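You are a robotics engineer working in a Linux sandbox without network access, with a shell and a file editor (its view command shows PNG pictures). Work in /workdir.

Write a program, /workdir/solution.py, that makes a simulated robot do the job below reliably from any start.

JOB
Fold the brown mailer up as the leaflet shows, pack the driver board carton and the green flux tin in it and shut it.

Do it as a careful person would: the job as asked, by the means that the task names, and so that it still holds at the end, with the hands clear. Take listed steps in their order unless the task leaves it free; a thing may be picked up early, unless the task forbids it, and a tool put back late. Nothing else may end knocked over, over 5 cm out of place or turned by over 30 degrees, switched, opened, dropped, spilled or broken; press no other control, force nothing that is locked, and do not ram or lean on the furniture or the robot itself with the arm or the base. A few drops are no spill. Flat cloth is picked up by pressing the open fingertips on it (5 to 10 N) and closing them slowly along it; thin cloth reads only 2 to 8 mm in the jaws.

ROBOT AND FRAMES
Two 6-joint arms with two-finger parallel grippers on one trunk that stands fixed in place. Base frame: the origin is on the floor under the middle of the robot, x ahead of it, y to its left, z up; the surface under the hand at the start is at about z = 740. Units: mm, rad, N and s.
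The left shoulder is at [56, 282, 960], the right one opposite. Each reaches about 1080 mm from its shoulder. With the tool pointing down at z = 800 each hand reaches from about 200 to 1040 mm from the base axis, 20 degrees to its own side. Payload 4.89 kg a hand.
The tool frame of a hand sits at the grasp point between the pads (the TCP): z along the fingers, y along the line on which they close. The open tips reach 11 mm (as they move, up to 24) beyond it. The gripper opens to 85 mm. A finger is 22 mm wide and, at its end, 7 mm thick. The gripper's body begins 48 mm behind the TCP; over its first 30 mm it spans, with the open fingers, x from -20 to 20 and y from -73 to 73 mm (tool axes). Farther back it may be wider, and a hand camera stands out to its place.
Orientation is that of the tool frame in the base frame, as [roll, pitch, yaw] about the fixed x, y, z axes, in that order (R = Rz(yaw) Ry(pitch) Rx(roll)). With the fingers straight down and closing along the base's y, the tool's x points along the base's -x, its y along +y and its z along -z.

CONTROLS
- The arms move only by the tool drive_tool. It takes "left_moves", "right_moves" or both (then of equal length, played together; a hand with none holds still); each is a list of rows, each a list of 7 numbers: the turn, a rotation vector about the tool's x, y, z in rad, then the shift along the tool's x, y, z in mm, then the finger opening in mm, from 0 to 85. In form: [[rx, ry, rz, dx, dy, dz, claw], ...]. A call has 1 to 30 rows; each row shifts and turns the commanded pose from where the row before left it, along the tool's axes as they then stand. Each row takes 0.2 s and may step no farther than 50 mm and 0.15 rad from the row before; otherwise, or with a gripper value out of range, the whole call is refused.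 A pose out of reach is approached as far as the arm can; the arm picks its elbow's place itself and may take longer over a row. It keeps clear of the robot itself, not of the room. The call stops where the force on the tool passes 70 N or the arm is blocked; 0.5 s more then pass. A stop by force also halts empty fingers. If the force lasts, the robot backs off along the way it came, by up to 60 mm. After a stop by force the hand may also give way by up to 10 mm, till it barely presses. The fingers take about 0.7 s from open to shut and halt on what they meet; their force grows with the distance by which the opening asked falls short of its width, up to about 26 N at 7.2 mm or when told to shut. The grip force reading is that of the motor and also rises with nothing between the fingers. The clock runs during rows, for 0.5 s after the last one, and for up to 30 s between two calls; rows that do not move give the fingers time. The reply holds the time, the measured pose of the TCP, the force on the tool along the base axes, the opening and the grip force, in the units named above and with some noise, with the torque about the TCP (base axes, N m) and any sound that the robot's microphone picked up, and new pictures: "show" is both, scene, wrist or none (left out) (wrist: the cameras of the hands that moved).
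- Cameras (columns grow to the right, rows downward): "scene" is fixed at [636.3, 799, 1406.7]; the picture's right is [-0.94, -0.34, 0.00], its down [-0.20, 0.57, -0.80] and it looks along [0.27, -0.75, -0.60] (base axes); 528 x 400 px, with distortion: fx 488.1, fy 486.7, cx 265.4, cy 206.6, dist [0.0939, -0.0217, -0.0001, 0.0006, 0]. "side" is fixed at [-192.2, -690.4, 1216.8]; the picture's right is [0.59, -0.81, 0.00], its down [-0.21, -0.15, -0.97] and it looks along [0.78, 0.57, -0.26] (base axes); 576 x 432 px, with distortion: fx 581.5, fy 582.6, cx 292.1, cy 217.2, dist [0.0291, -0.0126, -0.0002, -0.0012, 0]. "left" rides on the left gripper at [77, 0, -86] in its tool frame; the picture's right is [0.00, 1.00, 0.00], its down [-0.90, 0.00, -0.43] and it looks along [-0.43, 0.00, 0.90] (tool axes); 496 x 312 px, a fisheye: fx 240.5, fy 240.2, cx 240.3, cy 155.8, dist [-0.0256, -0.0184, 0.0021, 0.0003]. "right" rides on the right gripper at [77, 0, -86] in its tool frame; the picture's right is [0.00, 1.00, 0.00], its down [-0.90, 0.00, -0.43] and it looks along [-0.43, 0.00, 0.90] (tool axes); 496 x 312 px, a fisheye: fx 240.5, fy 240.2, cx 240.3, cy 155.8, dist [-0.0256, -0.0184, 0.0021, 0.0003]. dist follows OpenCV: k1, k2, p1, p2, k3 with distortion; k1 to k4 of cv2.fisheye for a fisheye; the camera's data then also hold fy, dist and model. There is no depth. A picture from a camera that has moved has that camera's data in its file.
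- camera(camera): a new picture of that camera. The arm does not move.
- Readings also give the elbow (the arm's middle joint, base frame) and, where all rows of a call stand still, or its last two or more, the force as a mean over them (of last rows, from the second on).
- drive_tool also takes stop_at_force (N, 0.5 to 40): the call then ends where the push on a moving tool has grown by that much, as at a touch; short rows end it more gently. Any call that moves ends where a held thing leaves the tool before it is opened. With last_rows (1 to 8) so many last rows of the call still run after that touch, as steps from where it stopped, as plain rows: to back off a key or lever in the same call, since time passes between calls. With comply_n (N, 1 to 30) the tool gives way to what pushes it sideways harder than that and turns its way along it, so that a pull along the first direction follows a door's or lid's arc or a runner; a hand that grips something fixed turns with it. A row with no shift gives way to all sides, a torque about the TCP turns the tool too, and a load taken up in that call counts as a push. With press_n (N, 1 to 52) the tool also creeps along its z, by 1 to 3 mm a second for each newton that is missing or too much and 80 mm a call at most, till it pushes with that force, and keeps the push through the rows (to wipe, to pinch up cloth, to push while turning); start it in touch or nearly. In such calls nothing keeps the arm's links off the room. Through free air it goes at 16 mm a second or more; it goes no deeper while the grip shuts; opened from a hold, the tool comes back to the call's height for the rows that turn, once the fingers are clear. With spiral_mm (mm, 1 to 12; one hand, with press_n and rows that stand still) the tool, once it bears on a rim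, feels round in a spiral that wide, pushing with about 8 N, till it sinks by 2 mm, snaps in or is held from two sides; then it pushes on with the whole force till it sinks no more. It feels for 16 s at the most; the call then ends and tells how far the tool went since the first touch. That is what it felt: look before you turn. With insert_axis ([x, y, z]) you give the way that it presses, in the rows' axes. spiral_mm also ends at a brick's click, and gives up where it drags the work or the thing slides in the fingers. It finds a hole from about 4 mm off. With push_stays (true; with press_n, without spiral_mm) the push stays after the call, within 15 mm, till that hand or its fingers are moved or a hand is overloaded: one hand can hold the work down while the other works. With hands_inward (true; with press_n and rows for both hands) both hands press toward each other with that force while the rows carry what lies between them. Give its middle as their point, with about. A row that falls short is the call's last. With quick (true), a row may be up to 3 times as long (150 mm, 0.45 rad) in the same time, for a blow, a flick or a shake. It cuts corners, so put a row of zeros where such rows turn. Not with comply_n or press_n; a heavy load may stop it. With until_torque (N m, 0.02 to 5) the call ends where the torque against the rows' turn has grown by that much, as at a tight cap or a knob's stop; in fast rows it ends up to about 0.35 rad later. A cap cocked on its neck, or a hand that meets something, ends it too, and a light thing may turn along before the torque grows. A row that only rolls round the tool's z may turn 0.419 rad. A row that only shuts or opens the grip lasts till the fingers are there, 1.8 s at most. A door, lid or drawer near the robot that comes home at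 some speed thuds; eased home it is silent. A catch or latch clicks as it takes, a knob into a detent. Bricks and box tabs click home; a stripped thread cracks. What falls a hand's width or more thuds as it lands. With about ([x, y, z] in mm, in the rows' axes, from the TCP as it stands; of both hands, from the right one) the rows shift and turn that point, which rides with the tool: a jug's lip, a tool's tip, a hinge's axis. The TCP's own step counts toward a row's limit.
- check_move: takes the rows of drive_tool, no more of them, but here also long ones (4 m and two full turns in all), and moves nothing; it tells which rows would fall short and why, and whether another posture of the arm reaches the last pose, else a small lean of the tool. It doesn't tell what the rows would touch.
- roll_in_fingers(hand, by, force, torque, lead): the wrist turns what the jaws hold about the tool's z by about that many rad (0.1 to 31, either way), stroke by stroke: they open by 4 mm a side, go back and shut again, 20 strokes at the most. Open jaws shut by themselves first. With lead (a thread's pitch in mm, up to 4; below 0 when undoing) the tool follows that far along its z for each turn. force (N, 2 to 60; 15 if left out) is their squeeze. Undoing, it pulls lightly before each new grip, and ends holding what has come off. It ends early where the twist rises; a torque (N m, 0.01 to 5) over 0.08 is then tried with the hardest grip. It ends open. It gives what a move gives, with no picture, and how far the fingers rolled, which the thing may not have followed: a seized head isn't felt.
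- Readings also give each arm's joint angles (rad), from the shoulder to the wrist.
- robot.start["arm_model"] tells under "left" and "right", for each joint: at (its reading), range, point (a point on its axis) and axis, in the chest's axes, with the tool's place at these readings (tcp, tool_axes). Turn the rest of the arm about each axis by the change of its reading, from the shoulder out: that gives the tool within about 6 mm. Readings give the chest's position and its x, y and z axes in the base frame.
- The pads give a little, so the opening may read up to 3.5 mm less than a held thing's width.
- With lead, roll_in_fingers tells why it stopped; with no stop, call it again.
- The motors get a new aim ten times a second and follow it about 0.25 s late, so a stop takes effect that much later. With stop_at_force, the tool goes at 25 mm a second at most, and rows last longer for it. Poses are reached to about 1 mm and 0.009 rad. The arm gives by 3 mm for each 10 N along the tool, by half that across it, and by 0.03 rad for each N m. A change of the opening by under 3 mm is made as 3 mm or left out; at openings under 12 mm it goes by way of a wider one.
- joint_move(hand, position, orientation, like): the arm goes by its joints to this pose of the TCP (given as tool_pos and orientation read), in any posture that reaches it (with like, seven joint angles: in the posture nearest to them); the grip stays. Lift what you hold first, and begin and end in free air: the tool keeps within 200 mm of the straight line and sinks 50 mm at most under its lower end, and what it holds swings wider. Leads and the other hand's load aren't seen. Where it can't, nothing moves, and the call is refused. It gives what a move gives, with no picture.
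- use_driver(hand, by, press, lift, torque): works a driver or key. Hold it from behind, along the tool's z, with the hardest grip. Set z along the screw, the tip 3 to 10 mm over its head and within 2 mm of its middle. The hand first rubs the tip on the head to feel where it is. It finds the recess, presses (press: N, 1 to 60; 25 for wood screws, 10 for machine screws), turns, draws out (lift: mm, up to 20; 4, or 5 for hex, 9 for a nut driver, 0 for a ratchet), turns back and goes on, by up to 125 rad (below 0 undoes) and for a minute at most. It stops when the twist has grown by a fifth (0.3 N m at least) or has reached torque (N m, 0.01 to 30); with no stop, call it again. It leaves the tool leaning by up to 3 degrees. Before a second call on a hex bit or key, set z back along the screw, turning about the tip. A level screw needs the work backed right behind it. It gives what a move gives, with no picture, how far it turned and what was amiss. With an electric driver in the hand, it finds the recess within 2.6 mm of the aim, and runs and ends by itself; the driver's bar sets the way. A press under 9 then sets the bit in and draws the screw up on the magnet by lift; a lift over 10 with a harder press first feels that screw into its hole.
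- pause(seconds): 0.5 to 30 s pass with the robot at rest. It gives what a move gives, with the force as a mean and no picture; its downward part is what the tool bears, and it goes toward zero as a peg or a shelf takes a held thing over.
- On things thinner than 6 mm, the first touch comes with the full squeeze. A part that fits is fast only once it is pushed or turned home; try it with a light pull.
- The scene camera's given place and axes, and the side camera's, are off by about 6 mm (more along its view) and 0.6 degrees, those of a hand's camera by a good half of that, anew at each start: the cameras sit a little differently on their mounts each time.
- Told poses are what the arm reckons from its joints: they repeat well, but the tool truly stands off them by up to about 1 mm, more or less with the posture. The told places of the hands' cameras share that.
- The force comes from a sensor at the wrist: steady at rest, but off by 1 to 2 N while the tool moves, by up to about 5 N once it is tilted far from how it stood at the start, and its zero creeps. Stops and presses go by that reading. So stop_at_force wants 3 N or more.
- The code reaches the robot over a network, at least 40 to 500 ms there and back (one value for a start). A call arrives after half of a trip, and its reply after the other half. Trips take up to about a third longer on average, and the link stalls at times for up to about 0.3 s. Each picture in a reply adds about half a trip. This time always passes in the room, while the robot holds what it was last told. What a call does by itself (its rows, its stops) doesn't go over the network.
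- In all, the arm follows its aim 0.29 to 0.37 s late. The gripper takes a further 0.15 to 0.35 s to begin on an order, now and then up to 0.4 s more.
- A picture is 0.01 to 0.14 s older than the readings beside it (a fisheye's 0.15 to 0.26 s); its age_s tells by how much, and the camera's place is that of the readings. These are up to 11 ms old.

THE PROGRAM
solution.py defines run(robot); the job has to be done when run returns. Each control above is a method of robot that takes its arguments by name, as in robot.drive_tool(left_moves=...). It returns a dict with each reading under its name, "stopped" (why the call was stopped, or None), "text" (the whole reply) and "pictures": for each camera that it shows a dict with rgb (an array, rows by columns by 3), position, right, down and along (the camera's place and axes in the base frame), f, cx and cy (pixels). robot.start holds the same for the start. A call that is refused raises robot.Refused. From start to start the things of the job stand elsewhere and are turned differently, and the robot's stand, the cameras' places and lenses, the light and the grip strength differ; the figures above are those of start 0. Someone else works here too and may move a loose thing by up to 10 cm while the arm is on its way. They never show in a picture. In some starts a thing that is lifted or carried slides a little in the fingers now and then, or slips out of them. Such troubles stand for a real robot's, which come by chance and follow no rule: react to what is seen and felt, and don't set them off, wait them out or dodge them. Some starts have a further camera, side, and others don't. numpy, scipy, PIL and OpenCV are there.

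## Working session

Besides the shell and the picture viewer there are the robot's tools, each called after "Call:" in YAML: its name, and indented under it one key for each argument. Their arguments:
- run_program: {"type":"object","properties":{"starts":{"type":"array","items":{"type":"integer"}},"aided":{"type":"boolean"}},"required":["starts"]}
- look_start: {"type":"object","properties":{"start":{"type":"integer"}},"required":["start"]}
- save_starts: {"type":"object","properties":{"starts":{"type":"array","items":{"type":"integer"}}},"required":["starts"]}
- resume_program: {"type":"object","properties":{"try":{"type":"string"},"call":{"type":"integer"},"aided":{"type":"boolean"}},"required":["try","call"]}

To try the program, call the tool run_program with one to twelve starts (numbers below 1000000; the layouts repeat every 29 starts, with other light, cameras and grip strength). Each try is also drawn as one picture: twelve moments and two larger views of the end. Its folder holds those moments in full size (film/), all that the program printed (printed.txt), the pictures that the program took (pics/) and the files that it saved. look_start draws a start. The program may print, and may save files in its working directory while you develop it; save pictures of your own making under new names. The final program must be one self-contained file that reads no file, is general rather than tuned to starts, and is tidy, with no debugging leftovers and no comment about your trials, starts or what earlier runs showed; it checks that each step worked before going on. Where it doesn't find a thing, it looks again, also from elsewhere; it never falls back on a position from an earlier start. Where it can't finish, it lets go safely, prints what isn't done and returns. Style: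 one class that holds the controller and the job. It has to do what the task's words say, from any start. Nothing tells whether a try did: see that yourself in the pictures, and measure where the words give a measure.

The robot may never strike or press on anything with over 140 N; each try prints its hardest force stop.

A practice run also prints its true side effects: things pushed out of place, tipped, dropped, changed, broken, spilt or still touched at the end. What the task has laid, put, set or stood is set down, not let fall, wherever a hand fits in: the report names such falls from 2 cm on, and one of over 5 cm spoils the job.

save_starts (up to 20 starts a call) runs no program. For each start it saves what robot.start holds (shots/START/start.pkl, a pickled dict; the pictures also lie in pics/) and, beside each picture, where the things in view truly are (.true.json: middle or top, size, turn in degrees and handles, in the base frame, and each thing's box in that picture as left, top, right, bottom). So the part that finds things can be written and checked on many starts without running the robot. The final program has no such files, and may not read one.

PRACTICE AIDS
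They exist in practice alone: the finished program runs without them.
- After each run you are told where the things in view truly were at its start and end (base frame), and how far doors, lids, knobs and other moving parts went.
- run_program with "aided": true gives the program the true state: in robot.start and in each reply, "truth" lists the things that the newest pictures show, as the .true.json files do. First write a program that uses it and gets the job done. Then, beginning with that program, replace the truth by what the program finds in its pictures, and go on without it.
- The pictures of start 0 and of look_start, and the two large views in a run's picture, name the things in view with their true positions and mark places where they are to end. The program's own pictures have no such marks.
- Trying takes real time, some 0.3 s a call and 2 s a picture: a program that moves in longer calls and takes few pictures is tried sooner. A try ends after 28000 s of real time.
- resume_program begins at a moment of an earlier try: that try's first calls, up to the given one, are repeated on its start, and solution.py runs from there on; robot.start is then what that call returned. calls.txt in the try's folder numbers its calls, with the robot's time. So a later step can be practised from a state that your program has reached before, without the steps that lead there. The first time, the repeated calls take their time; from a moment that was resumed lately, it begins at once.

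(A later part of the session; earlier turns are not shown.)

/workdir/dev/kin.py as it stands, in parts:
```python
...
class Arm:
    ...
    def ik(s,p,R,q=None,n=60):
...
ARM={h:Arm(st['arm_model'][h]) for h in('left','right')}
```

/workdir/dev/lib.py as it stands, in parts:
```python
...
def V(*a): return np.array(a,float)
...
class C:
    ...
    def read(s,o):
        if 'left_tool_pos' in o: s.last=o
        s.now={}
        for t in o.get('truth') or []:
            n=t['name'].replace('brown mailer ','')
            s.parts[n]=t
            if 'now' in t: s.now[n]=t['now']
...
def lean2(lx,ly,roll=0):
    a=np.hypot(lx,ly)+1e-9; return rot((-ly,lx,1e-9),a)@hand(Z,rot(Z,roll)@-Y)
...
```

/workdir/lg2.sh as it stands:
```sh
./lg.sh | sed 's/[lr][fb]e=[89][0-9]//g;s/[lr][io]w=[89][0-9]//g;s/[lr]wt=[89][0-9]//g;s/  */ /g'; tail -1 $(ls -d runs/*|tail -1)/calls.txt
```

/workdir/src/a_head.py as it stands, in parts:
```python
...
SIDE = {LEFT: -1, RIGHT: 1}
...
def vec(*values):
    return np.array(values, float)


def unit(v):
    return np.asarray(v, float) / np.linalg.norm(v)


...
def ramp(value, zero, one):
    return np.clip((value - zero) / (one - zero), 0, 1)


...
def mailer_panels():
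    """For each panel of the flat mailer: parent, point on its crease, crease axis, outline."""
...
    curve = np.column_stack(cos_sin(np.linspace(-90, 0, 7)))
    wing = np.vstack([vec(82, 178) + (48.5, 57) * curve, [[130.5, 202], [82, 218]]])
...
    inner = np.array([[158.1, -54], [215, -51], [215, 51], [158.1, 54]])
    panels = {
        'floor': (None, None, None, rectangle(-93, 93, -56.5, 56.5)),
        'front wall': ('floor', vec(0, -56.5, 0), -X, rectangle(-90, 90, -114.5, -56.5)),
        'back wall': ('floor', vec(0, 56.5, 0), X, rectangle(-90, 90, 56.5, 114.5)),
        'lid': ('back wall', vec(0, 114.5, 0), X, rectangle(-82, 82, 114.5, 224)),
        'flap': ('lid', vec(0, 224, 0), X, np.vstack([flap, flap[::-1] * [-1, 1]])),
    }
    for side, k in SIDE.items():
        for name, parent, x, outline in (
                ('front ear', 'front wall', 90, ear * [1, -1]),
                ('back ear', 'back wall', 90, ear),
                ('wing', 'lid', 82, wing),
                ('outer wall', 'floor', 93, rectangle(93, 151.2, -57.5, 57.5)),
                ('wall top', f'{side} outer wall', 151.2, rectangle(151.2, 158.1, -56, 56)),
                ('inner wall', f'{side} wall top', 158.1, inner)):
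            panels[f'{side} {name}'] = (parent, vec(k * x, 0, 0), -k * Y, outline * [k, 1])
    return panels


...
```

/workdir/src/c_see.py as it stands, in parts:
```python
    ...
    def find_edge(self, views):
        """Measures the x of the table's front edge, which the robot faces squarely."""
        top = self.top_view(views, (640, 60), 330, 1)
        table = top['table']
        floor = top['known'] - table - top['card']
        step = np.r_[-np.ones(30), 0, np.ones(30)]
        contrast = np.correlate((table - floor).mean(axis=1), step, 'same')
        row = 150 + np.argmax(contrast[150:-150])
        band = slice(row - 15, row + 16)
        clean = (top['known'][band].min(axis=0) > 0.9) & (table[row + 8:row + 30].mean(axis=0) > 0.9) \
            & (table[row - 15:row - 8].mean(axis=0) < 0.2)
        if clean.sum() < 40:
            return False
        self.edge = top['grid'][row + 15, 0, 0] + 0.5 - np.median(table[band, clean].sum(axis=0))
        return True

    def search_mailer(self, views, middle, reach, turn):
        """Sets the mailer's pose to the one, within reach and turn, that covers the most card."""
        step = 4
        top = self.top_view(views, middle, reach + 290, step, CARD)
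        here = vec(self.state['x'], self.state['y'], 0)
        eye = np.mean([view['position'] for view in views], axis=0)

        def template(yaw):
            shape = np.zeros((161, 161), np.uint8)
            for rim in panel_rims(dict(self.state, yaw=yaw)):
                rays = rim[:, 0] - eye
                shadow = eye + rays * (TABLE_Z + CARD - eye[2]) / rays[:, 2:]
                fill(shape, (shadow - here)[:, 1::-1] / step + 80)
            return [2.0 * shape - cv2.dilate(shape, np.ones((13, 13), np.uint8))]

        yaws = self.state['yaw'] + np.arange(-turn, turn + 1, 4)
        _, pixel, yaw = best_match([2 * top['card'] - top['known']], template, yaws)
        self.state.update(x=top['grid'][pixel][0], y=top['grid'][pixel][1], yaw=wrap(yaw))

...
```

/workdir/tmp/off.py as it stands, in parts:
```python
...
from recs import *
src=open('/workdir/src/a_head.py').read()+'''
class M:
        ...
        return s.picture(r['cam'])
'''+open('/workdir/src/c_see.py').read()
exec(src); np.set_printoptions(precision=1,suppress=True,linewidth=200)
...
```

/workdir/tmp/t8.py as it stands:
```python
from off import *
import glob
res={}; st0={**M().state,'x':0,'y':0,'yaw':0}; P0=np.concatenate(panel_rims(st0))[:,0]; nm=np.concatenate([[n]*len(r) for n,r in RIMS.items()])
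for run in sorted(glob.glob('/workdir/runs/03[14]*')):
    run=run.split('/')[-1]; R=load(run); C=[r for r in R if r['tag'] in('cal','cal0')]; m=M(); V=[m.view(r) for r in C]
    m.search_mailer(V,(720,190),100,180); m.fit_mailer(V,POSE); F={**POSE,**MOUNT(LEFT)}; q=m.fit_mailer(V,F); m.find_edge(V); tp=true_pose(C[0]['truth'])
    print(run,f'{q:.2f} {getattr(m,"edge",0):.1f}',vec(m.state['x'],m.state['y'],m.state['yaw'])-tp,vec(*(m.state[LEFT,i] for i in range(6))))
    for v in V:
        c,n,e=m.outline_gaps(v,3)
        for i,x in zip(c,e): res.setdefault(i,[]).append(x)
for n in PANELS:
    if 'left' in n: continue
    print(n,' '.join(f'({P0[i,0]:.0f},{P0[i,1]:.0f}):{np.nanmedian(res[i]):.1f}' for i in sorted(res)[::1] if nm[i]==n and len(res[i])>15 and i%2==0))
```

View /workdir/tmp/m.png

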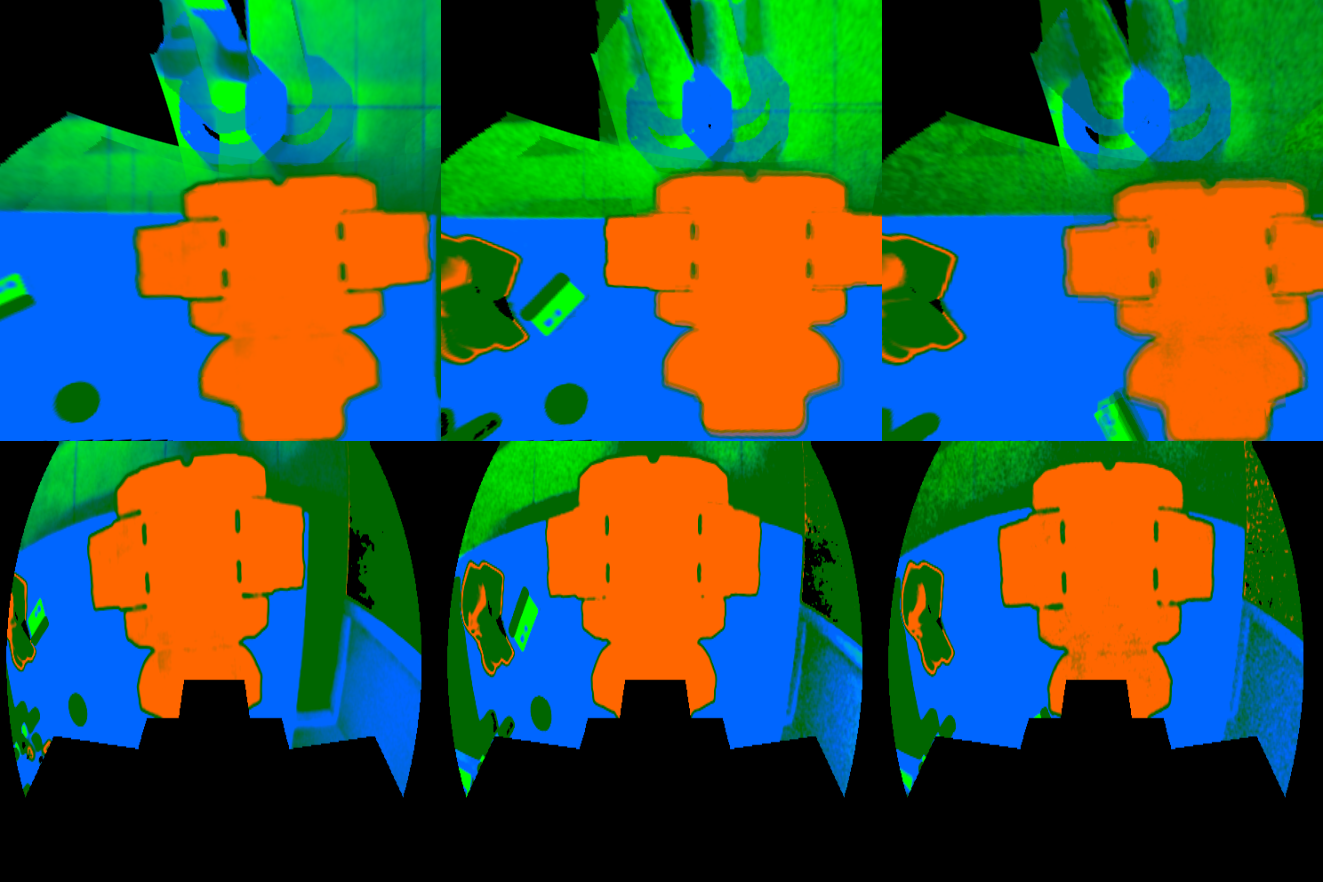

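```bash
cd /workdir; python3 - <<'E'
s=open('src/c_see.py').read()
a=s.index("        band = slice(row - 15"); b=s.index("    def search_mailer")
s=s[:a]+'''        band = slice(row - 15, row + 16)
        clean = (top['known'][band].min(axis=0) > 0.9) & (table[row + 8:row + 30].mean(axis=0) > 0.8) \\
            & (top['card'][row - 30:row - 15].mean(axis=0) < 0.2)
        if clean.sum() < 30:
            return False
        profile = np.median(table[band, clean], axis=1)
        inside = ramp(profile, profile[:8].mean(), profile[-8:].mean())
        self.edge = top['grid'][row + 15, 0, 0] + 0.5 - inside.sum()
        return True

'''+s[b:]
open('src/c_see.py','w').write(s)
s=open('src/a_head.py').read()
s=s.replace("vec(82, 178) + (48.5, 57) * curve","vec(82, 176) + (48.5, 55.5) * curve")
open('src/a_head.py','w').write(s)
E
(cd tmp; python3 t8.py 2>&1 | head -11 | cut -c1-24 | tr '\n' ';'); cat > tmp/t10.py <<'E'
import sys,json; sys.path.insert(0,'/workdir/dev')
from kin import ARM; from lib import *
a=ARM['right']; print(a.pt.round(),a.ax.round(2),a.rng.round(2))
def need(h,x,y,d):
    for l in range(0,60,3):
        R=lean2(*(d*l),-90); q,e=ARM[h].ik(V(x,y,744)-R[:,2]*20,R,n=150); q2,e2=ARM[h].ik(V(x,y,800)-R[:,2]*20,R,q,n=150)
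        if e<0.5 and e2<0.5 and q[2]>0.3 and q2[2]>0.25: return l
    return 99
for h in('right','left'):
  print(h)
  for y in(200,100,0,-100,-200,-300):
    print(y,[need(h,x,y,unit([56-x,-282*SIDE[h]-y])) for x in range(750,1101,50)])
E
python3 tmp/t10.py
```

```text
031_start0 0.96 583.1 [ ;031_start10 0.95 584.4 [;031_start13 0.94 630.8 [;031_start20 0.94 634.0 [;031_start22 0.94 583.0 [;031_start24 0.94 586.7 [;031_start28 0.93 584.9 [;031_start9 0.94 635.9 [-;034_start18 0.94 633.6 [;034_start20 0.96 633.7 [;034_start22 0.92 582.7 [;[[  60. -420.  960.]
 [  39. -284.  960.]
 [ 215. -389. 1355.]
 [ 587. -333. 1246.]
 [ 568. -207. 1246.]
 [ 667. -192. 1146.]] [[ 0.    0.    1.  ]
 [-0.15  0.99  0.  ]
 [-0.15  0.99  0.  ]
 [ 0.15 -0.99  0.  ]
 [-0.99 -0.15  0.  ]
 [-0.    0.   -1.  ]] [[-2.97  2.97]
 [-1.66  1.95]
 [ 0.03  2.86]
 [-1.15  4.76]
 [-2.97  2.97]
 [-3.05  3.05]]
right
200 [3, 12, 21, 36, 99, 99, 99, 99]
100 [0, 0, 9, 18, 30, 54, 99, 99]
0 [0, 0, 0, 6, 18, 30, 99, 99]
-100 [0, 0, 0, 0, 9, 21, 33, 99]
-200 [0, 0, 0, 0, 3, 12, 24, 45]
-300 [0, 0, 0, 0, 0, 9, 21, 36]
left
200 [0, 0, 0, 0, 3, 12, 24, 45]
100 [0, 0, 0, 0, 9, 18, 33, 99]
0 [0, 0, 0, 6, 18, 30, 99, 99]
-100 [0, 0, 9, 18, 30, 54, 99, 99]
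-200 [3, 12, 21, 36, 99, 99, 99, 99]
-300 [21, 30, 48, 99, 99, 99, 99, 99]
```

```bash
cd /workdir; for r in 019 020 022 023 024 025 026 027 028; do echo "== $r $(head -1 runs/${r}_start3/calls.txt | cut -c1-60)"; sed -n '/^def run/,$p' runs/${r}_start3/solution.py; done; sed 's/[lr][fb]e=[89][0-9]//g;s/[lr][io]w=[89][0-9]//g;s/[lr]wt=[89][0-9]//g;s/  */ /g' runs/024_start3/log.txt runs/027_start3/log.txt runs/030_start3/log.txt| grep -v '^\[see\]' | cut -c1-175
```

```text
== 019 1 3.2 s drive_tool
def run(robot):
    s=J(robot); s.pic('scene'); s.setB()
    s.move(left=s.lift(L,25),right=s.lift(Rr,0))
    s.front()
    s.setB(); s.hold(L,-30,0,lean2(-45,-4))
    s.move(right=[s.W([60,-120,60],lean2(20,-40)),s.W([170,-110,70],lean2(40,-20))])
    s.ear(Rr,-1); s.ear(Rr,1)
== 020 1 3.2 s drive_tool
def run(robot):
    s=J(robot); s.pic('scene'); s.setB()
    R=lean2(-15,0,-90)
    s.move(left=[s.W([-60,-5,50],lean2(-45,-4)),s.W([-60,-40,110],lean2(-25,-4,-30))],right=s.ready(Rr))
    s.move(left=[s.W([-30,-60,90],R,g=50),s.W([-30,-60,30],R,g=50)],tag='around')
    s.move(left=s.W([-30,-58,30],R,g=0),hold=4,tag='pinch'); s.see()
    s.B=(V(660,185,740),rot(Z,-90))
    s.move(left=s.W([-30,-56.5,30],R,g=0),step=12,tag='placed'); s.see()
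    s.move(left=s.W([-30,-56.5,30],R,g=30),hold=2,tag='open')
    s.move(left=[s.W([-30,-56.5,90],R,g=30),s.W([-60,-30,120],lean2(-30,-4,-30))]); s.see(); s.setB()
    s.hold(L,-30,0,lean2(-45,-4))
    s.side(Rr)
== 022 1 3.2 s drive_tool
def run(robot):
    s=J(robot); s.pic('scene'); s.setB()
    R=lean2(0,-3,90)
    s.move(right=[s.W([52,0,75],R),s.W([80,5,70],R),s.W([80,5,65],R)],step=15,tag='top')
    for n in(8,16,26,40):
        o=s.rel(Rr,[0,0,0],hold=6,press_n=n,push_stays=True,tag=n); s.see()
    s.out([k for k in o]); s.out(o['text'][-300:])
    s.rel(Rr,[0,0,35],step=8,tag='off'); s.see()
    s.wait(3); s.see()
== 023 1 3.2 s drive_tool
def run(robot):
    s=J(robot); s.pic('scene'); s.setB()
    s.move(left=s.W([-55,0,50],lean2(-45,-4)),right=s.W([90,-20,110],lean2(0,-10,60)))
    s.move(left=s.W([-170,-90,110],lean2(-45,-20)))
    s.pinch(Rr); s.setB()
    s.ear(L,-1); s.ear(L,1)
    s.move(left=s.W([-190,40,110],lean2(-50,0)))
    s.side(L)
== 024 1 3.2 s drive_tool
def run(robot):
    s=J(robot); s.pic('scene'); s.setB()
    s.side(L,first=False)
== 025 1 3.2 s drive_tool
def run(robot):
    s=J(robot); s.pic('scene'); s.setB()
    s.move(left=s.W([-130,-20,130],lean2(-25,-3,-45)))
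    s.flap(L); s.wing(L)
== 026 1 3.2 s drive_tool
def run(robot):
    s=J(robot); s.pic('scene'); s.setB()
    s.move(left=s.W([-130,-20,130],lean2(-25,-3,-45)))
    s.carry(Rr,735,186)
    s.flap(L); s.wing(L)
== 027 1 3.2 s drive_tool
def run(robot):
    s=J(robot); s.pic('scene'); s.setB()
    s.letgo(Rr); s.see(); s.setB()
    s.pinch(Rr); s.setB()
    s.carry(Rr,735,186); s.see(); s.setB()
    s.wing(L)
    s.letgo(Rr); s.move(right=s.W([170,-80,150],lean2(35,-15)),left=s.W([-120,-70,150],lean2(-20,-25)))
    s.see(); s.setB(); s.pinch(L); s.setB()
    s.wing(Rr)
== 028 1 3.2 s drive_tool
def run(robot):
    s=J(robot); s.pic('scene'); s.setB()
    s.move(right=s.W([170,-40,200],lean2(35,-10,30)))
    s.letgo(L); s.ledge(L); s.see()
    s.shut(Rr)
    s.wait(5); s.see(); s.pic('right')
[low] 239s L(-53.9 -8.8 10.5)g0F(0.5 -0.8 1.1) RF(-2 -1 -0) |box(0 1 2)0 bw=88 fw=88 liw=56 
[pre] 242s L(-71.9 -7.3 15.8)g0e(4 1 2)F(12.4 -2.5 2.0) RF(-13 -1 -0) |box(-4 1 2)0 bw=88 fw=88 lwt=77 
[push] 245s L(-83.8 -8.4 18.0)g0F(23.9 -1.2 0.1) RF(-25 -0 -1) |box(-8 0 3)0 bw=88 fw=88 liw=107 lwt=73 
[top] 249s L(-79.9 4.8 64.2)g0F(0.0 0.7 0.0) RF(-1 -2 -0) |box(0 1 2)0 fw=88 liw=102 lwt=77 l=-1 
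 NOTE heard: click, click
[click] 251s L(-78.1 5.1 60.5)g0F(-1.2 -8.8 27.4) RF(-2 -1 -0) heard=click, click |box(0 1 2)0 fw=89 l=-1 
[off] 253s L(-78.2 5.3 88.9)g0F(-0.4 0.6 -0.6) RF(-1 -2 -1) |box(0 1 2)0 fw=89 l=-1 
 NOTE hardest press of base, trunk or arm so far: 43 N
stops so far: 1
 NOTE hardest press of base, trunk or arm so far: 43 N
stops so far: 1
[free] 293s LF(2 3 1) R(88.9 -11.8 99.2)g36F(-0.0 -1.7 -1.2) |box(0 0 1)0 llW=2 l=5 tf=54
 NOTE hardest press of base, trunk or arm so far: 43 N
stops so far: 1
[around] 295s LF(1 3 1) R(89.1 -8.6 29.1)g45F(-0.7 -2.6 -0.5) |box(0 0 1)0 bw=91 fw=89 llW=2 
 NOTE hardest press of base, trunk or arm so far: 43 N
stops so far: 1
[pinch] 297s LF(1 4 1) R(89.0 -9.4 24.1)g10F(-0.4 -1.8 0.4) |box(-1 0 2)0 bw=91 fw=89 llW=2 
 NOTE hardest press of base, trunk or arm so far: 43 N
stops so far: 1
[carry] 299s LF(1 3 1) R(91.0 -9.7 24.2)g10F(-0.1 -1.6 -0.3) |box(1 -0 1)0 bw=91 fw=89 llW=2 
 NOTE hardest press of base, trunk or arm so far: 43 N
stops so far: 1
[pre] 301s L(-113.2 80.6 87.1)g0F(2.9 3.4 0.5) RF(-0 -2 0) |box(1 -0 2)0 bw=91 fw=90 llW=2 
 NOTE hardest press of base, trunk or arm so far: 43 N
stops so far: 1
[174] 306s L(-51.5 44.3 87.6)g0F(-3.2 0.1 2.0) RF(1 0 -1) |box(1 3 3)-1 t1 bw=89 fw=90 llW=163 l=1 
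 NOTE hardest press of base, trunk or arm so far: 43 N
stops so far: 1
[held] 310s L(-50.6 51.9 86.8)g0F(-1.5 -0.7 0.9) RF(-0 1 0) |box(1 3 3)-2 t1 bw=88 llW=172 l=-1 
 NOTE hardest press of base, trunk or arm so far: 43 N
stops so far: 1
[wing] 313s LF(2 3 0) RF(-0 -2 0) |box(0 1 2)0 fw=90 llW=99 
 NOTE hardest press of base, trunk or arm so far: 43 N
stops so far: 1
 NOTE hardest press of base, trunk or arm so far: 43 N
stops so far: 1
[free] 317s LF(2 3 1) R(91.1 -51.2 110.4)g36F(-0.8 -2.0 -0.7) |box(0 1 1)0 fw=90 llW=99 
 NOTE hardest press of base, trunk or arm so far: 43 N
stops so far: 1
 NOTE hardest press of base, trunk or arm so far: 43 N
stops so far: 1
[around] 323s L(-89.4 -9.0 29.3)g45F(-1.4 -0.1 1.1) RF(-3 0 -2) |box(0 0 1)0 bw=89 fw=90 llW=99 l=2 tf=55
 NOTE hardest press of base, trunk or arm so far: 43 N
stops so far: 1
[pinch] 325s L(-89.7 -8.6 24.2)g10F(-1.9 -0.2 1.0) RF(-2 0 -1) |box(1 -0 2)0 bw=89 fw=90 llW=99 l=2 tf=55
 NOTE hardest press of base, trunk or arm so far: 43 N
stops so far: 1
[pre] 328s LF(-2 0 1) R(114.1 81.1 87.2)g0F(-2.9 0.8 -1.6) |box(0 1 2)0 bw=89 fw=90 llW=99 
 NOTE hardest press of base, trunk or arm so far: 43 N
stops so far: 1
[174] 332s LF(-3 2 1) R(51.6 43.4 87.9)g0F(0.2 -3.3 -1.3) |box(-1 3 3)1 t1 llW=99 l=1 rlW=161 
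 NOTE hardest press of base, trunk or arm so far: 43 N
stops so far: 1
[held] 336s LF(-2 2 2) R(50.5 51.8 87.0)g0F(-1.0 -4.3 -0.7) |box(-1 3 2)2 bw=88 fw=90 llW=99 rlW=172 
 NOTE hardest press of base, trunk or arm so far: 43 N
stops so far: 1
[wing] 339s LF(-2 0 1) RF(-4 1 -2) |box(0 1 2)0 bw=89 fw=90 llW=99 rlW=99 
 NOTE hardest press of base, trunk or arm so far: 43 N
stops so far: 1
 NOTE hardest press of base, trunk or arm so far: 43 N
stops so far: 1
[ledge] 345s LF(-1 0 1) R(98.8 1.0 61.7)g0F(-1.9 0.1 0.0) |box(0 0 2)0 fw=90 llW=99 rlW=99 
 NOTE hardest press of base, trunk or arm so far: 43 N
stops so far: 1
[press] 346s LF(-2 0 1) R(98.1 1.3 56.5)g0F(-1.2 -3.8 20.6) |box(0 0 2)0 fw=90 llW=99 rlW=99 
 NOTE hardest press of base, trunk or arm so far: 43 N
stops so far: 1
 NOTE hardest press of base, trunk or arm so far: 43 N
stops so far: 1
[free] 351s L(-91.1 -51.6 110.5)g36F(-1.1 -0.3 0.4) RF(-1 -4 25) |box(0 0 1)0 bw=89 llW=99 l=2 rlW=99 
 NOTE hardest press of base, trunk or arm so far: 43 N
stops so far: 1
 NOTE hardest press of base, trunk or arm so far: 43 N
stops so far: 1
[pre] 356s L(-0.2 55.4 195.5)g30F(1.1 0.3 -0.8) RF(-1 -3 26) |box(-1 0 1)0 bw=89 fw=90 llW=99 l=2 rlW=99 tf=55
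 NOTE hardest press of base, trunk or arm so far: 43 N
stops so far: 1
[flap] 359s L(0.1 41.3 159.6)g36e(0 -0 2)F(0.4 -0.2 3.0) RF(-1 -2 25) |box(-1 0 1)0 bw=90 fw=90 llW=99 l=6 rlW=99 tf=107
 NOTE hardest press of base, trunk or arm so far: 43 N
stops so far: 1
[50.0] 364s L(-0.3 -12.3 119.6)g38e(-0 -0 2)F(-0.6 -0.1 3.9) RF(-0 -1 24) |box(-1 0 1)1 bw=91 fw=90 llW=99 l=37 rlW=99 tf=111
 NOTE hardest press of base, trunk or arm so far: 43 N
stops so far: 1
[32] 367s L(-0.2 -24.4 93.3)g44e(-0 -1 2)F(-1.5 -0.2 3.3) RF(-0 -1 24) |box(-1 0 1)1 bw=91 fw=90 llW=99 l=54 rlW=99 tf=110
 NOTE hardest press of base, trunk or arm so far: 43 N
stops so far: 1
[26] 370s L(-0.3 -25.5 83.7)g46F(-0.1 -0.9 4.6) RF(-0 -1 24) |box(-1 0 1)0 bw=91 fw=90 llW=99 l=60 rlW=99 tf=111
 NOTE hardest press of base, trunk or arm so far: 43 N
stops so far: 1
[20] 372s L(-0.2 -25.7 73.6)g48F(-3.1 -1.0 2.3) RF(0 -1 24) |box(-1 0 1)0 bw=91 fw=90 llW=99 l=66 rlW=99 tf=111
 NOTE hardest press of base, trunk or arm so far: 43 N
stops so far: 1
stopped in row 3 (left hand): the held thing left the tool; the commanded pose is now the measured one
[fwd] 374s L(-0.3 -36.5 78.3)g44F(-0.4 0.3 0.4) RF(0 -1 24) STOP row 3 (left hand): the held thing left the tool; the commanded pose i |box(-1 0 1)1 bw=91 fw=90 llW=99 l=70 rl
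 NOTE hardest press of base, trunk or arm so far: 43 N
stops so far: 1
[fwd] 376s L(-0.1 -43.4 70.8)g50F(-0.9 1.7 1.7) RF(-0 -1 24) |box(-1 0 1)1 bw=91 fw=90 llW=99 l=77 rlW=99 tf=100
 NOTE hardest press of base, trunk or arm so far: 43 N
stops so far: 1
[down] 380s L(0.0 -50.0 52.8)g50F(0.6 0.5 3.8) RF(0 -1 24) |box(-1 0 1)1 fw=89 llW=99 l=91 rlW=99 tf=88
 NOTE hardest press of base, trunk or arm so far: 43 N
stops so far: 1
[up] 382s L(0.1 -50.1 71.2)g50F(-0.4 0.4 -0.4) RF(0 -1 24) |box(-1 0 1)1 fw=89 llW=99 l=91 rlW=99 tf=88
 NOTE hardest press of base, trunk or arm so far: 43 N
stops so far: 1
[up] 384s L(-0.1 -65.9 111.3)g50F(0.3 0.6 -0.3) RF(0 -1 24) |box(-1 0 1)1 bw=91 fw=89 llW=99 l=91 rlW=99 tf=88
```

```bash
cd /workdir && ls && ls src dev tmp runs && cat src/a_head.py
```

```text
__pycache__
dev
go.sh
lg.sh
lg2.sh
pics
runs
shots
solution.py
src
start0
tmp
dev:
dry.py
e1.py
e2.py
e3.py
e4.py
e5.py
e6.py
geo.py
kin.py
lib.py
lib_030.py

runs:
003_start3
004_start3
005_start3
006_start3
007_start3
008_start3
009_start3
010_start3
011_start3
012_start3
013_start3
014_start3
015_start3
016_start3
017_start3
018_start3
019_start3
020_start3
021_start3
022_start3
023_start3
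024_start3
025_start3
026_start3
027_start3
028_start3
029_start3
030_start3
031_start0
031_start10
031_start13
031_start20
031_start22
031_start24
031_start28
031_start9
032_start3
033_start3
034_start18
034_start20
034_start22

src:
a_head.py
c_see.py

tmp:
a.png
b.png
cam.py
hand.py
m.png
mont.py
off.py
ov.py
ov0.png
ov12.png
ov24.png
parts.py
recs.py
rect.py
s0.png
t1.py
t10.py
t2.py
t3.py
t4.py
t5.py
t6.py
t7.py
t8.py
t9.py
top.py
truth.json
"""Folds the brown mailer up, packs the carton and the tin in it and shuts it.

Lengths are in mm and angles in degrees. The box frame has its origin under the
middle of the mailer's floor, x to the mailer's right, y toward the lid, z up.
The mailer is folded at the table's front edge, where a finger gets under it.
"""
import cv2
import numpy as np
from scipy.spatial.transform import Rotation

LEFT, RIGHT = 'left', 'right'
SIDE = {LEFT: -1, RIGHT: 1}
OTHER = {LEFT: RIGHT, RIGHT: LEFT}
X, Y, Z = np.eye(3)
TABLE_Z = 740.0
CARD = 3.0
ITEM_HEIGHT = 17.0
CARTON, TIN = 'driver board carton', 'green flux tin'
ITEM_WIDTH = {CARTON: 48.0, TIN: 51.0}
ITEM_RADIUS = {CARTON: 46.0, TIN: 26.0}
CAMERA_AT = np.array([77.0, 0.0, -86.0])
FINGERTIP = np.array([[i * x, j * y, z] for x, y, z in ((11, 7.5, 0), (10, 13, -6))
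                      for i in (-1, 1) for j in (-1, 1)])


class Failed(Exception):
    """A step did not work, and cannot be put right."""


def vec(*values):
    return np.array(values, float)


def unit(v):
    return np.asarray(v, float) / np.linalg.norm(v)


def cos_sin(angle):
    return np.cos(np.radians(angle)), np.sin(np.radians(angle))


def wrap(angle, period=360):
    return (angle + period / 2) % period - period / 2


def ramp(value, zero, one):
    return np.clip((value - zero) / (one - zero), 0, 1)


def rot(axis, angle):
    return cv2.Rodrigues(unit(axis) * np.radians(angle))[0]


def pointing(along, camera_side):
    """Tool axes with the fingers along a direction and the camera to one side."""
    z = unit(along)
    x = unit(camera_side - z * (camera_side @ z))
    return np.column_stack([x, np.cross(z, x), z])


def lean(to_x, to_y, roll=0):
    """Tool axes of a hand that points down, with its wrist leaning toward +x and +y."""
    return rot((-to_y, to_x, 1e-9), np.hypot(to_x, to_y)) @ pointing(-Z, rot(Z, roll) @ -Y)


def tip_length(gap):
    """How far the fingertips reach beyond the TCP."""
    return np.sqrt(57.5 ** 2 - (gap / 2 - 5.7) ** 2) - 33.0


def standoff(axes, normal):
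    """Distance from a panel's mid-plane to the middle of a shut fingertip touching it."""
    return np.max(-FINGERTIP @ axes.T @ normal) + CARD / 2


def rectangle(x0, x1, y0, y1):
    return np.array([[x0, y0], [x1, y0], [x1, y1], [x0, y1]], float)


def mailer_panels():
    """For each panel of the flat mailer: parent, point on its crease, crease axis, outline."""
    ear = np.array([[90, 60], [142.5, 60], [142.5, 96], [118, 111.5], [90, 111.5]], float)
    curve = np.column_stack(cos_sin(np.linspace(-90, 0, 7)))
    wing = np.vstack([vec(82, 176) + (48.5, 55.5) * curve, [[130.5, 202], [82, 218]]])
    flap = np.vstack([[[78, 224]], vec(58, 255.5) + 20 * curve[::-1] * [1, -1]])
    inner = np.array([[158.1, -54], [215, -51], [215, 51], [158.1, 54]])
    panels = {
        'floor': (None, None, None, rectangle(-93, 93, -56.5, 56.5)),
        'front wall': ('floor', vec(0, -56.5, 0), -X, rectangle(-90, 90, -114.5, -56.5)),
        'back wall': ('floor', vec(0, 56.5, 0), X, rectangle(-90, 90, 56.5, 114.5)),
        'lid': ('back wall', vec(0, 114.5, 0), X, rectangle(-82, 82, 114.5, 224)),
        'flap': ('lid', vec(0, 224, 0), X, np.vstack([flap, flap[::-1] * [-1, 1]])),
    }
    for side, k in SIDE.items():
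        for name, parent, x, outline in (
                ('front ear', 'front wall', 90, ear * [1, -1]),
                ('back ear', 'back wall', 90, ear),
                ('wing', 'lid', 82, wing),
                ('outer wall', 'floor', 93, rectangle(93, 151.2, -57.5, 57.5)),
                ('wall top', f'{side} outer wall', 151.2, rectangle(151.2, 158.1, -56, 56)),
                ('inner wall', f'{side} wall top', 158.1, inner)):
            panels[f'{side} {name}'] = (parent, vec(k * x, 0, 0), -k * Y, outline * [k, 1])
    return panels


def rim_points(outline):
    """Evenly spread points of an outline, each with a neighbour along it and one above it."""
    points = []
    for a, b in zip(outline, np.roll(outline, -1, axis=0)):
        a, b = vec(*a, 0), vec(*b, 0)
        for t in np.linspace(0, 1, int(np.linalg.norm(b - a) / 6) + 1, endpoint=False):
            point = a + t * (b - a)
            points.append([point, point + unit(b - a), point + Z * CARD / 2])
    return np.array(points)


PANELS = mailer_panels()
RIMS = {name: rim_points(panel[3]) for name, panel in PANELS.items()}


def panel_rims(state):
    """The rim points of all panels in the base frame, for a pose and crease angles."""
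    frames = {'floor': (rot(Z, state['yaw']), vec(state['x'], state['y'], TABLE_Z + CARD / 2))}
    for name, (parent, crease, axis, _) in PANELS.items():
        if parent:
            axes, origin = frames[parent]
            fold = rot(axis, state[name])
            frames[name] = (axes @ fold, origin + axes @ (crease - fold @ crease))
    return [RIMS[name] @ axes.T + origin for name, (axes, origin) in frames.items()]


def project(view, points, state):
    """Fisheye pixels of base-frame points, with the state's correction of the camera mount."""
    mount = vec(*(state[view['hand'], i] for i in range(6)))
    local = ((points - view['position']) @ view['axes'] - mount[:3]) @ cv2.Rodrigues(np.radians(mount[3:]))[0]
    radius = np.hypot(local[..., 0], local[..., 1]) + 1e-9
    theta = np.arctan2(radius, local[..., 2])
    scale = theta * np.polyval([*view['dist'][::-1], 1], theta ** 2) / radius
    return local[..., :2] * scale[..., None] * (view['f'], view['fy']) + (view['cx'], view['cy'])


def sample(image, pixels):
    return cv2.remap(image, pixels.astype(np.float32), None, cv2.INTER_LINEAR)


def fill(image, pixels):
    cv2.fillPoly(image, [np.round(pixels * 16).astype(np.int32)], 1, shift=4)


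def hand_blocks(gap):
    """Corners, in the tool frame, of blocks that enclose a hand and its wrist."""
    tip, half = tip_length(gap), gap / 2
    spans = [((-25, 25), (-45, 45), (-95, -44)), ((-55, 100), (-42, 42), (-330, -75))]
    for k in (-1, 1):
        spans += [((-14, 14), (k * (half - 3), k * (half + 17)), (tip - 40, tip + 3)),
                  ((-21, 21), (k * (half - 3), k * (half + 30)), (tip - 50, tip - 33)),
                  ((-22, 22), (k * 8, k * 76), (-85, tip - 50))]
    return [np.array([[x, y, z] for x in xs for y in ys for z in zs]) for xs, ys, zs in spans]


def best_match(maps, template, yaws):
    """Score, pixel and yaw at which template(x, y), turned by yaw, fits a stack of maps best."""
    best = (-np.inf, None, None)
    for yaw in yaws:
        weights = np.array(template(yaw), np.float32)
        scores = sum(cv2.filter2D(m, -1, w, borderType=cv2.BORDER_CONSTANT) for m, w in zip(maps, weights))
        pixel = np.unravel_index(np.argmax(scores), scores.shape)
        score = scores[pixel] / np.maximum(weights, 0).sum()
        if score > best[0]:
            best = (score, pixel, yaw)
    return best
```

```bash
cd /workdir && cat src/c_see.py
```

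```text
    # ---- seeing ----

    def picture(self, hand):
        """A new picture of a hand's camera, with maps of what its pixels show."""
        reply = self.robot.camera(camera=hand)
        view = dict(reply['pictures'][hand], hand=hand)
        view['axes'] = np.column_stack([view['right'], view['down'], view['along']])
        log = np.log(cv2.GaussianBlur(view['rgb'].astype(np.float32), (0, 0), 0.7) + 4)
        red, green, blue = log.transpose(2, 0, 1)
        colour = np.dstack([red - blue, green - (red + blue) / 2, log.mean(axis=2)])
        known = self.unhidden(view)

        grid = np.stack(np.meshgrid(np.arange(650, 950, 5), np.arange(-250, 350, 5), TABLE_Z), -1)[:, :, 0]
        pixels = project(view, grid, self.state)
        on_table = sample(colour, pixels)[sample(known, pixels) > 0.9]
        if hand not in self.table_tint:
            self.table_tint[hand] = self.find_table_tint(on_table)
        tint = self.table_tint[hand]
        bare = on_table[np.linalg.norm(on_table[:, :2] - tint, axis=1) < 0.07, 2]
        level = np.median(bare) if len(bare) > 30 else np.median(colour[known > 0, 2])
        warm, greenish, light = (colour - vec(*tint, level)).astype(np.float32).transpose(2, 0, 1)

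        known *= light > -1.3
        neutral = ramp(np.hypot(warm, 2 * greenish), 0.17, 0.09)
        maps = {
            'card': ramp(warm, 0.33, 0.45) * ramp(warm, 1.05, 0.85) * ramp(greenish, -0.02, 0.02),
            'table': neutral * ramp(light, 0.3, 0.15),
            'white': neutral * ramp(light, 0.1, 0.28),
            'green': ramp(greenish - 0.5 * np.maximum(warm, 0), 0.06, 0.16),
            'blue': ramp(warm, -0.2, -0.45) * ramp(greenish, 0.2, 0.1),
        }
        view.update({name: m * known for name, m in maps.items()}, known=known, warm=warm)
        return view

    @staticmethod
    def find_table_tint(colours):
        """The table's tint: the coolest one that covers a good share of the work area."""
        if len(colours) < 500:
            raise Failed('the table is not in view')
        warm = colours[:, 0]
        levels = np.percentile(warm, np.arange(1, 100))
        share = (np.abs(warm - levels[:, None]) < 0.04).mean(axis=1)
        level = levels[np.argmax(share > 0.3 * share.max())]
        return np.median(colours[np.abs(warm - level) < 0.1, :2], axis=0)

    def unhidden(self, view):
        """1 where a picture shows the room, 0 where it shows a hand or lies outside the lens."""
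        rows, columns = np.indices(view['rgb'].shape[:2])
        hidden = (np.hypot(columns - view['cx'], rows - view['cy']) > 0.98 * view['f']).astype(np.uint8)
        for hand in SIDE:
            position, axes = self.measured(hand)
            for i, block in enumerate(hand_blocks(self.gap(hand))):
                corners = block @ axes.T + position
                if (hand, i) != (view['hand'], 1) and ((corners - view['position']) @ view['along']).max() > 0:
                    dense = ((corners + corners[:, None]) / 2).reshape(-1, 3)
                    fill(hidden, cv2.convexHull(project(view, dense, self.state).astype(np.float32)))
        return 1 - cv2.dilate(hidden, np.ones((5, 5), np.uint8)).astype(np.float32)

    def top_view(self, views, middle, reach, step, height=0):
        """The views' maps, laid on a level plane; rows run along x and columns along y."""
        span = np.arange(-reach, reach + step / 2, step)
        grid = np.stack(np.meshgrid(middle[0] + span, middle[1] + span, TABLE_Z + height, indexing='ij'), -1)[:, :, 0]
        pixels = [project(view, grid, self.state) for view in views]
        top = {name: sum(sample(view[name], p) for view, p in zip(views, pixels))
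               for name in ('known', 'card', 'table', 'white', 'green', 'blue')}
        count = np.maximum(top['known'], 1)
        return dict({name: m / count for name, m in top.items()}, grid=grid[..., :2])

    def find_edge(self, views):
        """Measures the x of the table's front edge, which the robot faces squarely."""
        top = self.top_view(views, (640, 60), 330, 1)
        table = top['table']
        floor = top['known'] - table - top['card']
        step = np.r_[-np.ones(30), 0, np.ones(30)]
        contrast = np.correlate((table - floor).mean(axis=1), step, 'same')
        row = 150 + np.argmax(contrast[150:-150])
        band = slice(row - 15, row + 16)
        clean = (top['known'][band].min(axis=0) > 0.9) & (table[row + 8:row + 30].mean(axis=0) > 0.8) \
            & (top['card'][row - 30:row - 15].mean(axis=0) < 0.2)
        if clean.sum() < 30:
            return False
        profile = np.median(table[band, clean], axis=1)
        inside = ramp(profile, profile[:8].mean(), profile[-8:].mean())
        self.edge = top['grid'][row + 15, 0, 0] + 0.5 - inside.sum()
        return True

    def search_mailer(self, views, middle, reach, turn):
        """Sets the mailer's pose to the one, within reach and turn, that covers the most card."""
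        step = 4
        top = self.top_view(views, middle, reach + 290, step, CARD)
        here = vec(self.state['x'], self.state['y'], 0)
        eye = np.mean([view['position'] for view in views], axis=0)

        def template(yaw):
            shape = np.zeros((161, 161), np.uint8)
            for rim in panel_rims(dict(self.state, yaw=yaw)):
                rays = rim[:, 0] - eye
                shadow = eye + rays * (TABLE_Z + CARD - eye[2]) / rays[:, 2:]
                fill(shape, (shadow - here)[:, 1::-1] / step + 80)
            return [2.0 * shape - cv2.dilate(shape, np.ones((13, 13), np.uint8))]

        yaws = self.state['yaw'] + np.arange(-turn, turn + 1, 4)
        _, pixel, yaw = best_match([2 * top['card'] - top['known']], template, yaws)
        self.state.update(x=top['grid'][pixel][0], y=top['grid'][pixel][1], yaw=wrap(yaw))

    def outline_gaps(self, view, reach):
        """For the mailer's outline in a view: which rim points, their normals, and where the card ends."""
        rims = [project(view, rim, self.state) for rim in panel_rims(self.state)]
        shape = np.zeros(view['known'].shape, np.uint8)
        for rim in rims:
            fill(shape, rim[:, 0])
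        points, ahead, above = np.concatenate(rims).transpose(1, 0, 2)
        normals = (ahead - points)[:, ::-1] * (1, -1)
        normals /= np.linalg.norm(normals, axis=1, keepdims=True) + 1e-9

        def across(image, offsets):
            return sample(image, points[:, None] + normals[:, None] * offsets[:, None])

        shape, near = shape.astype(np.float32), np.arange(2.0, 6.0)
        side = across(shape, -near).mean(axis=1) - across(shape, near).mean(axis=1)
        normals *= np.where(side < 0, -1, 1)[:, None]
        offsets = np.arange(-reach - 3, reach + 3.1, 0.5)
        known = across(view['known'], offsets)
        card = 2 * across(view['card'], offsets) - known
        total = np.cumsum(np.pad(card, ((0, 0), (1, 0))), axis=1)
        at, width = np.arange(6, len(offsets) - 5), max(6, reach)
        step = 2 * total[:, at] - total[:, np.maximum(at - width, 0)] - total[:, np.minimum(at + width, len(offsets))]
        coarse = offsets[at[np.argmax(step - 0.02 * np.abs(offsets[at]), axis=1)]]
        close = np.abs(offsets - coarse[:, None]) <= 2.5
        slope = np.maximum(-np.gradient(across(view['warm'], offsets), axis=1), 0) ** 2 * close + 1e-12
        ends = slope @ offsets / slope.sum(axis=1) + 0.5 - np.abs(((above - points) * normals).sum(axis=1))
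        ends[(step.max(axis=1) < 6) | (np.where(close, known, 1).min(axis=1) < 0.9)] = np.nan
        chosen = np.flatnonzero((np.abs(side) > 0.9) & (known[:, np.abs(offsets) < 3].min(axis=1) > 0.9))
        return chosen, normals[chosen], ends[chosen]

    def fit_mailer(self, views, free):
        """Fits the state's free entries, each given with its leeway, to the mailer's outline.

        Returns the share of the outline in view that matches.
        """
        names, leeway = list(free), vec(*free.values())
        prior = vec(*(self.state[name] for name in names))
        for reach in (24, 16, 10, 6, 4, 3, 3):
            gaps = [self.outline_gaps(view, reach) for view in views]

            def along_normals(state):
                points = np.concatenate(panel_rims(state))[:, 0]
                return np.concatenate([(project(view, points[chosen], state) * normals).sum(axis=1)
                                       for view, (chosen, normals, _) in zip(views, gaps)])

            now = along_normals(self.state)
            errors = np.concatenate([ends for _, _, ends in gaps])
            found = np.isfinite(errors)
            if found.sum() < 25:
                return 0.0
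            jacobian = np.column_stack([(along_normals({**self.state, name: self.state[name] + 0.1}) - now) / 0.1
                                        for name in names])[found]
            values, change = vec(*(self.state[name] for name in names)), np.zeros(len(names))
            for _ in range(6):
                weights = 0.5 / (1 + ((errors[found] - jacobian @ change) / (reach / 4)) ** 2) ** 2
                normal = (jacobian.T * weights) @ jacobian + np.diag(leeway ** -2)
                change = np.linalg.solve(normal, (jacobian.T * weights) @ errors[found] + (prior - values) / leeway ** 2)
            self.state.update(zip(names, values + change))
        return np.sum(np.abs(errors[found] - jacobian @ change) < 1.5) / len(errors)

    def find_item(self, name, views, middle, reach, height=ITEM_HEIGHT):
        """The place and yaw of the carton or the tin within reach of middle, or None."""
        def match(middle, reach, step, yaws):
            top = self.top_view(views, middle, reach + 50, step, height)
            span = np.arange(-54, 55, step)
            gx, gy = np.meshgrid(span, span, indexing='ij')

            def carton(yaw):
                c, s = cos_sin(yaw)
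                along, across = gx * c + gy * s, gy * c - gx * s
                top_face = (np.abs(along) < 39) & (np.abs(across) < 24)
                around = (np.abs(along) < 46) & (np.abs(across) < 31)
                band = top_face & (across > 10)
                return [4.0 * band - around, 1.5 * (top_face & ~band) - 0.75 * around, -1.0 * top_face]

            def tin(_):
                radius = np.hypot(gx, gy)
                return [2.0 * (radius < 25.5) - (radius < 38)]

            if name == CARTON:
                score, pixel, yaw = best_match([top['blue'], top['white'], top['card']], carton, yaws)
            else:
                score, pixel, yaw = best_match([top['green']], tin, [0])
            return score, top['grid'][pixel], yaw

        score, place, yaw = match(middle, reach, 3, range(0, 360, 8))
        score, place, yaw = match(place, 10, 1, yaw + np.arange(-8, 9, 2))
        self.score = score
        return (place, yaw) if score > 0.3 else None
```

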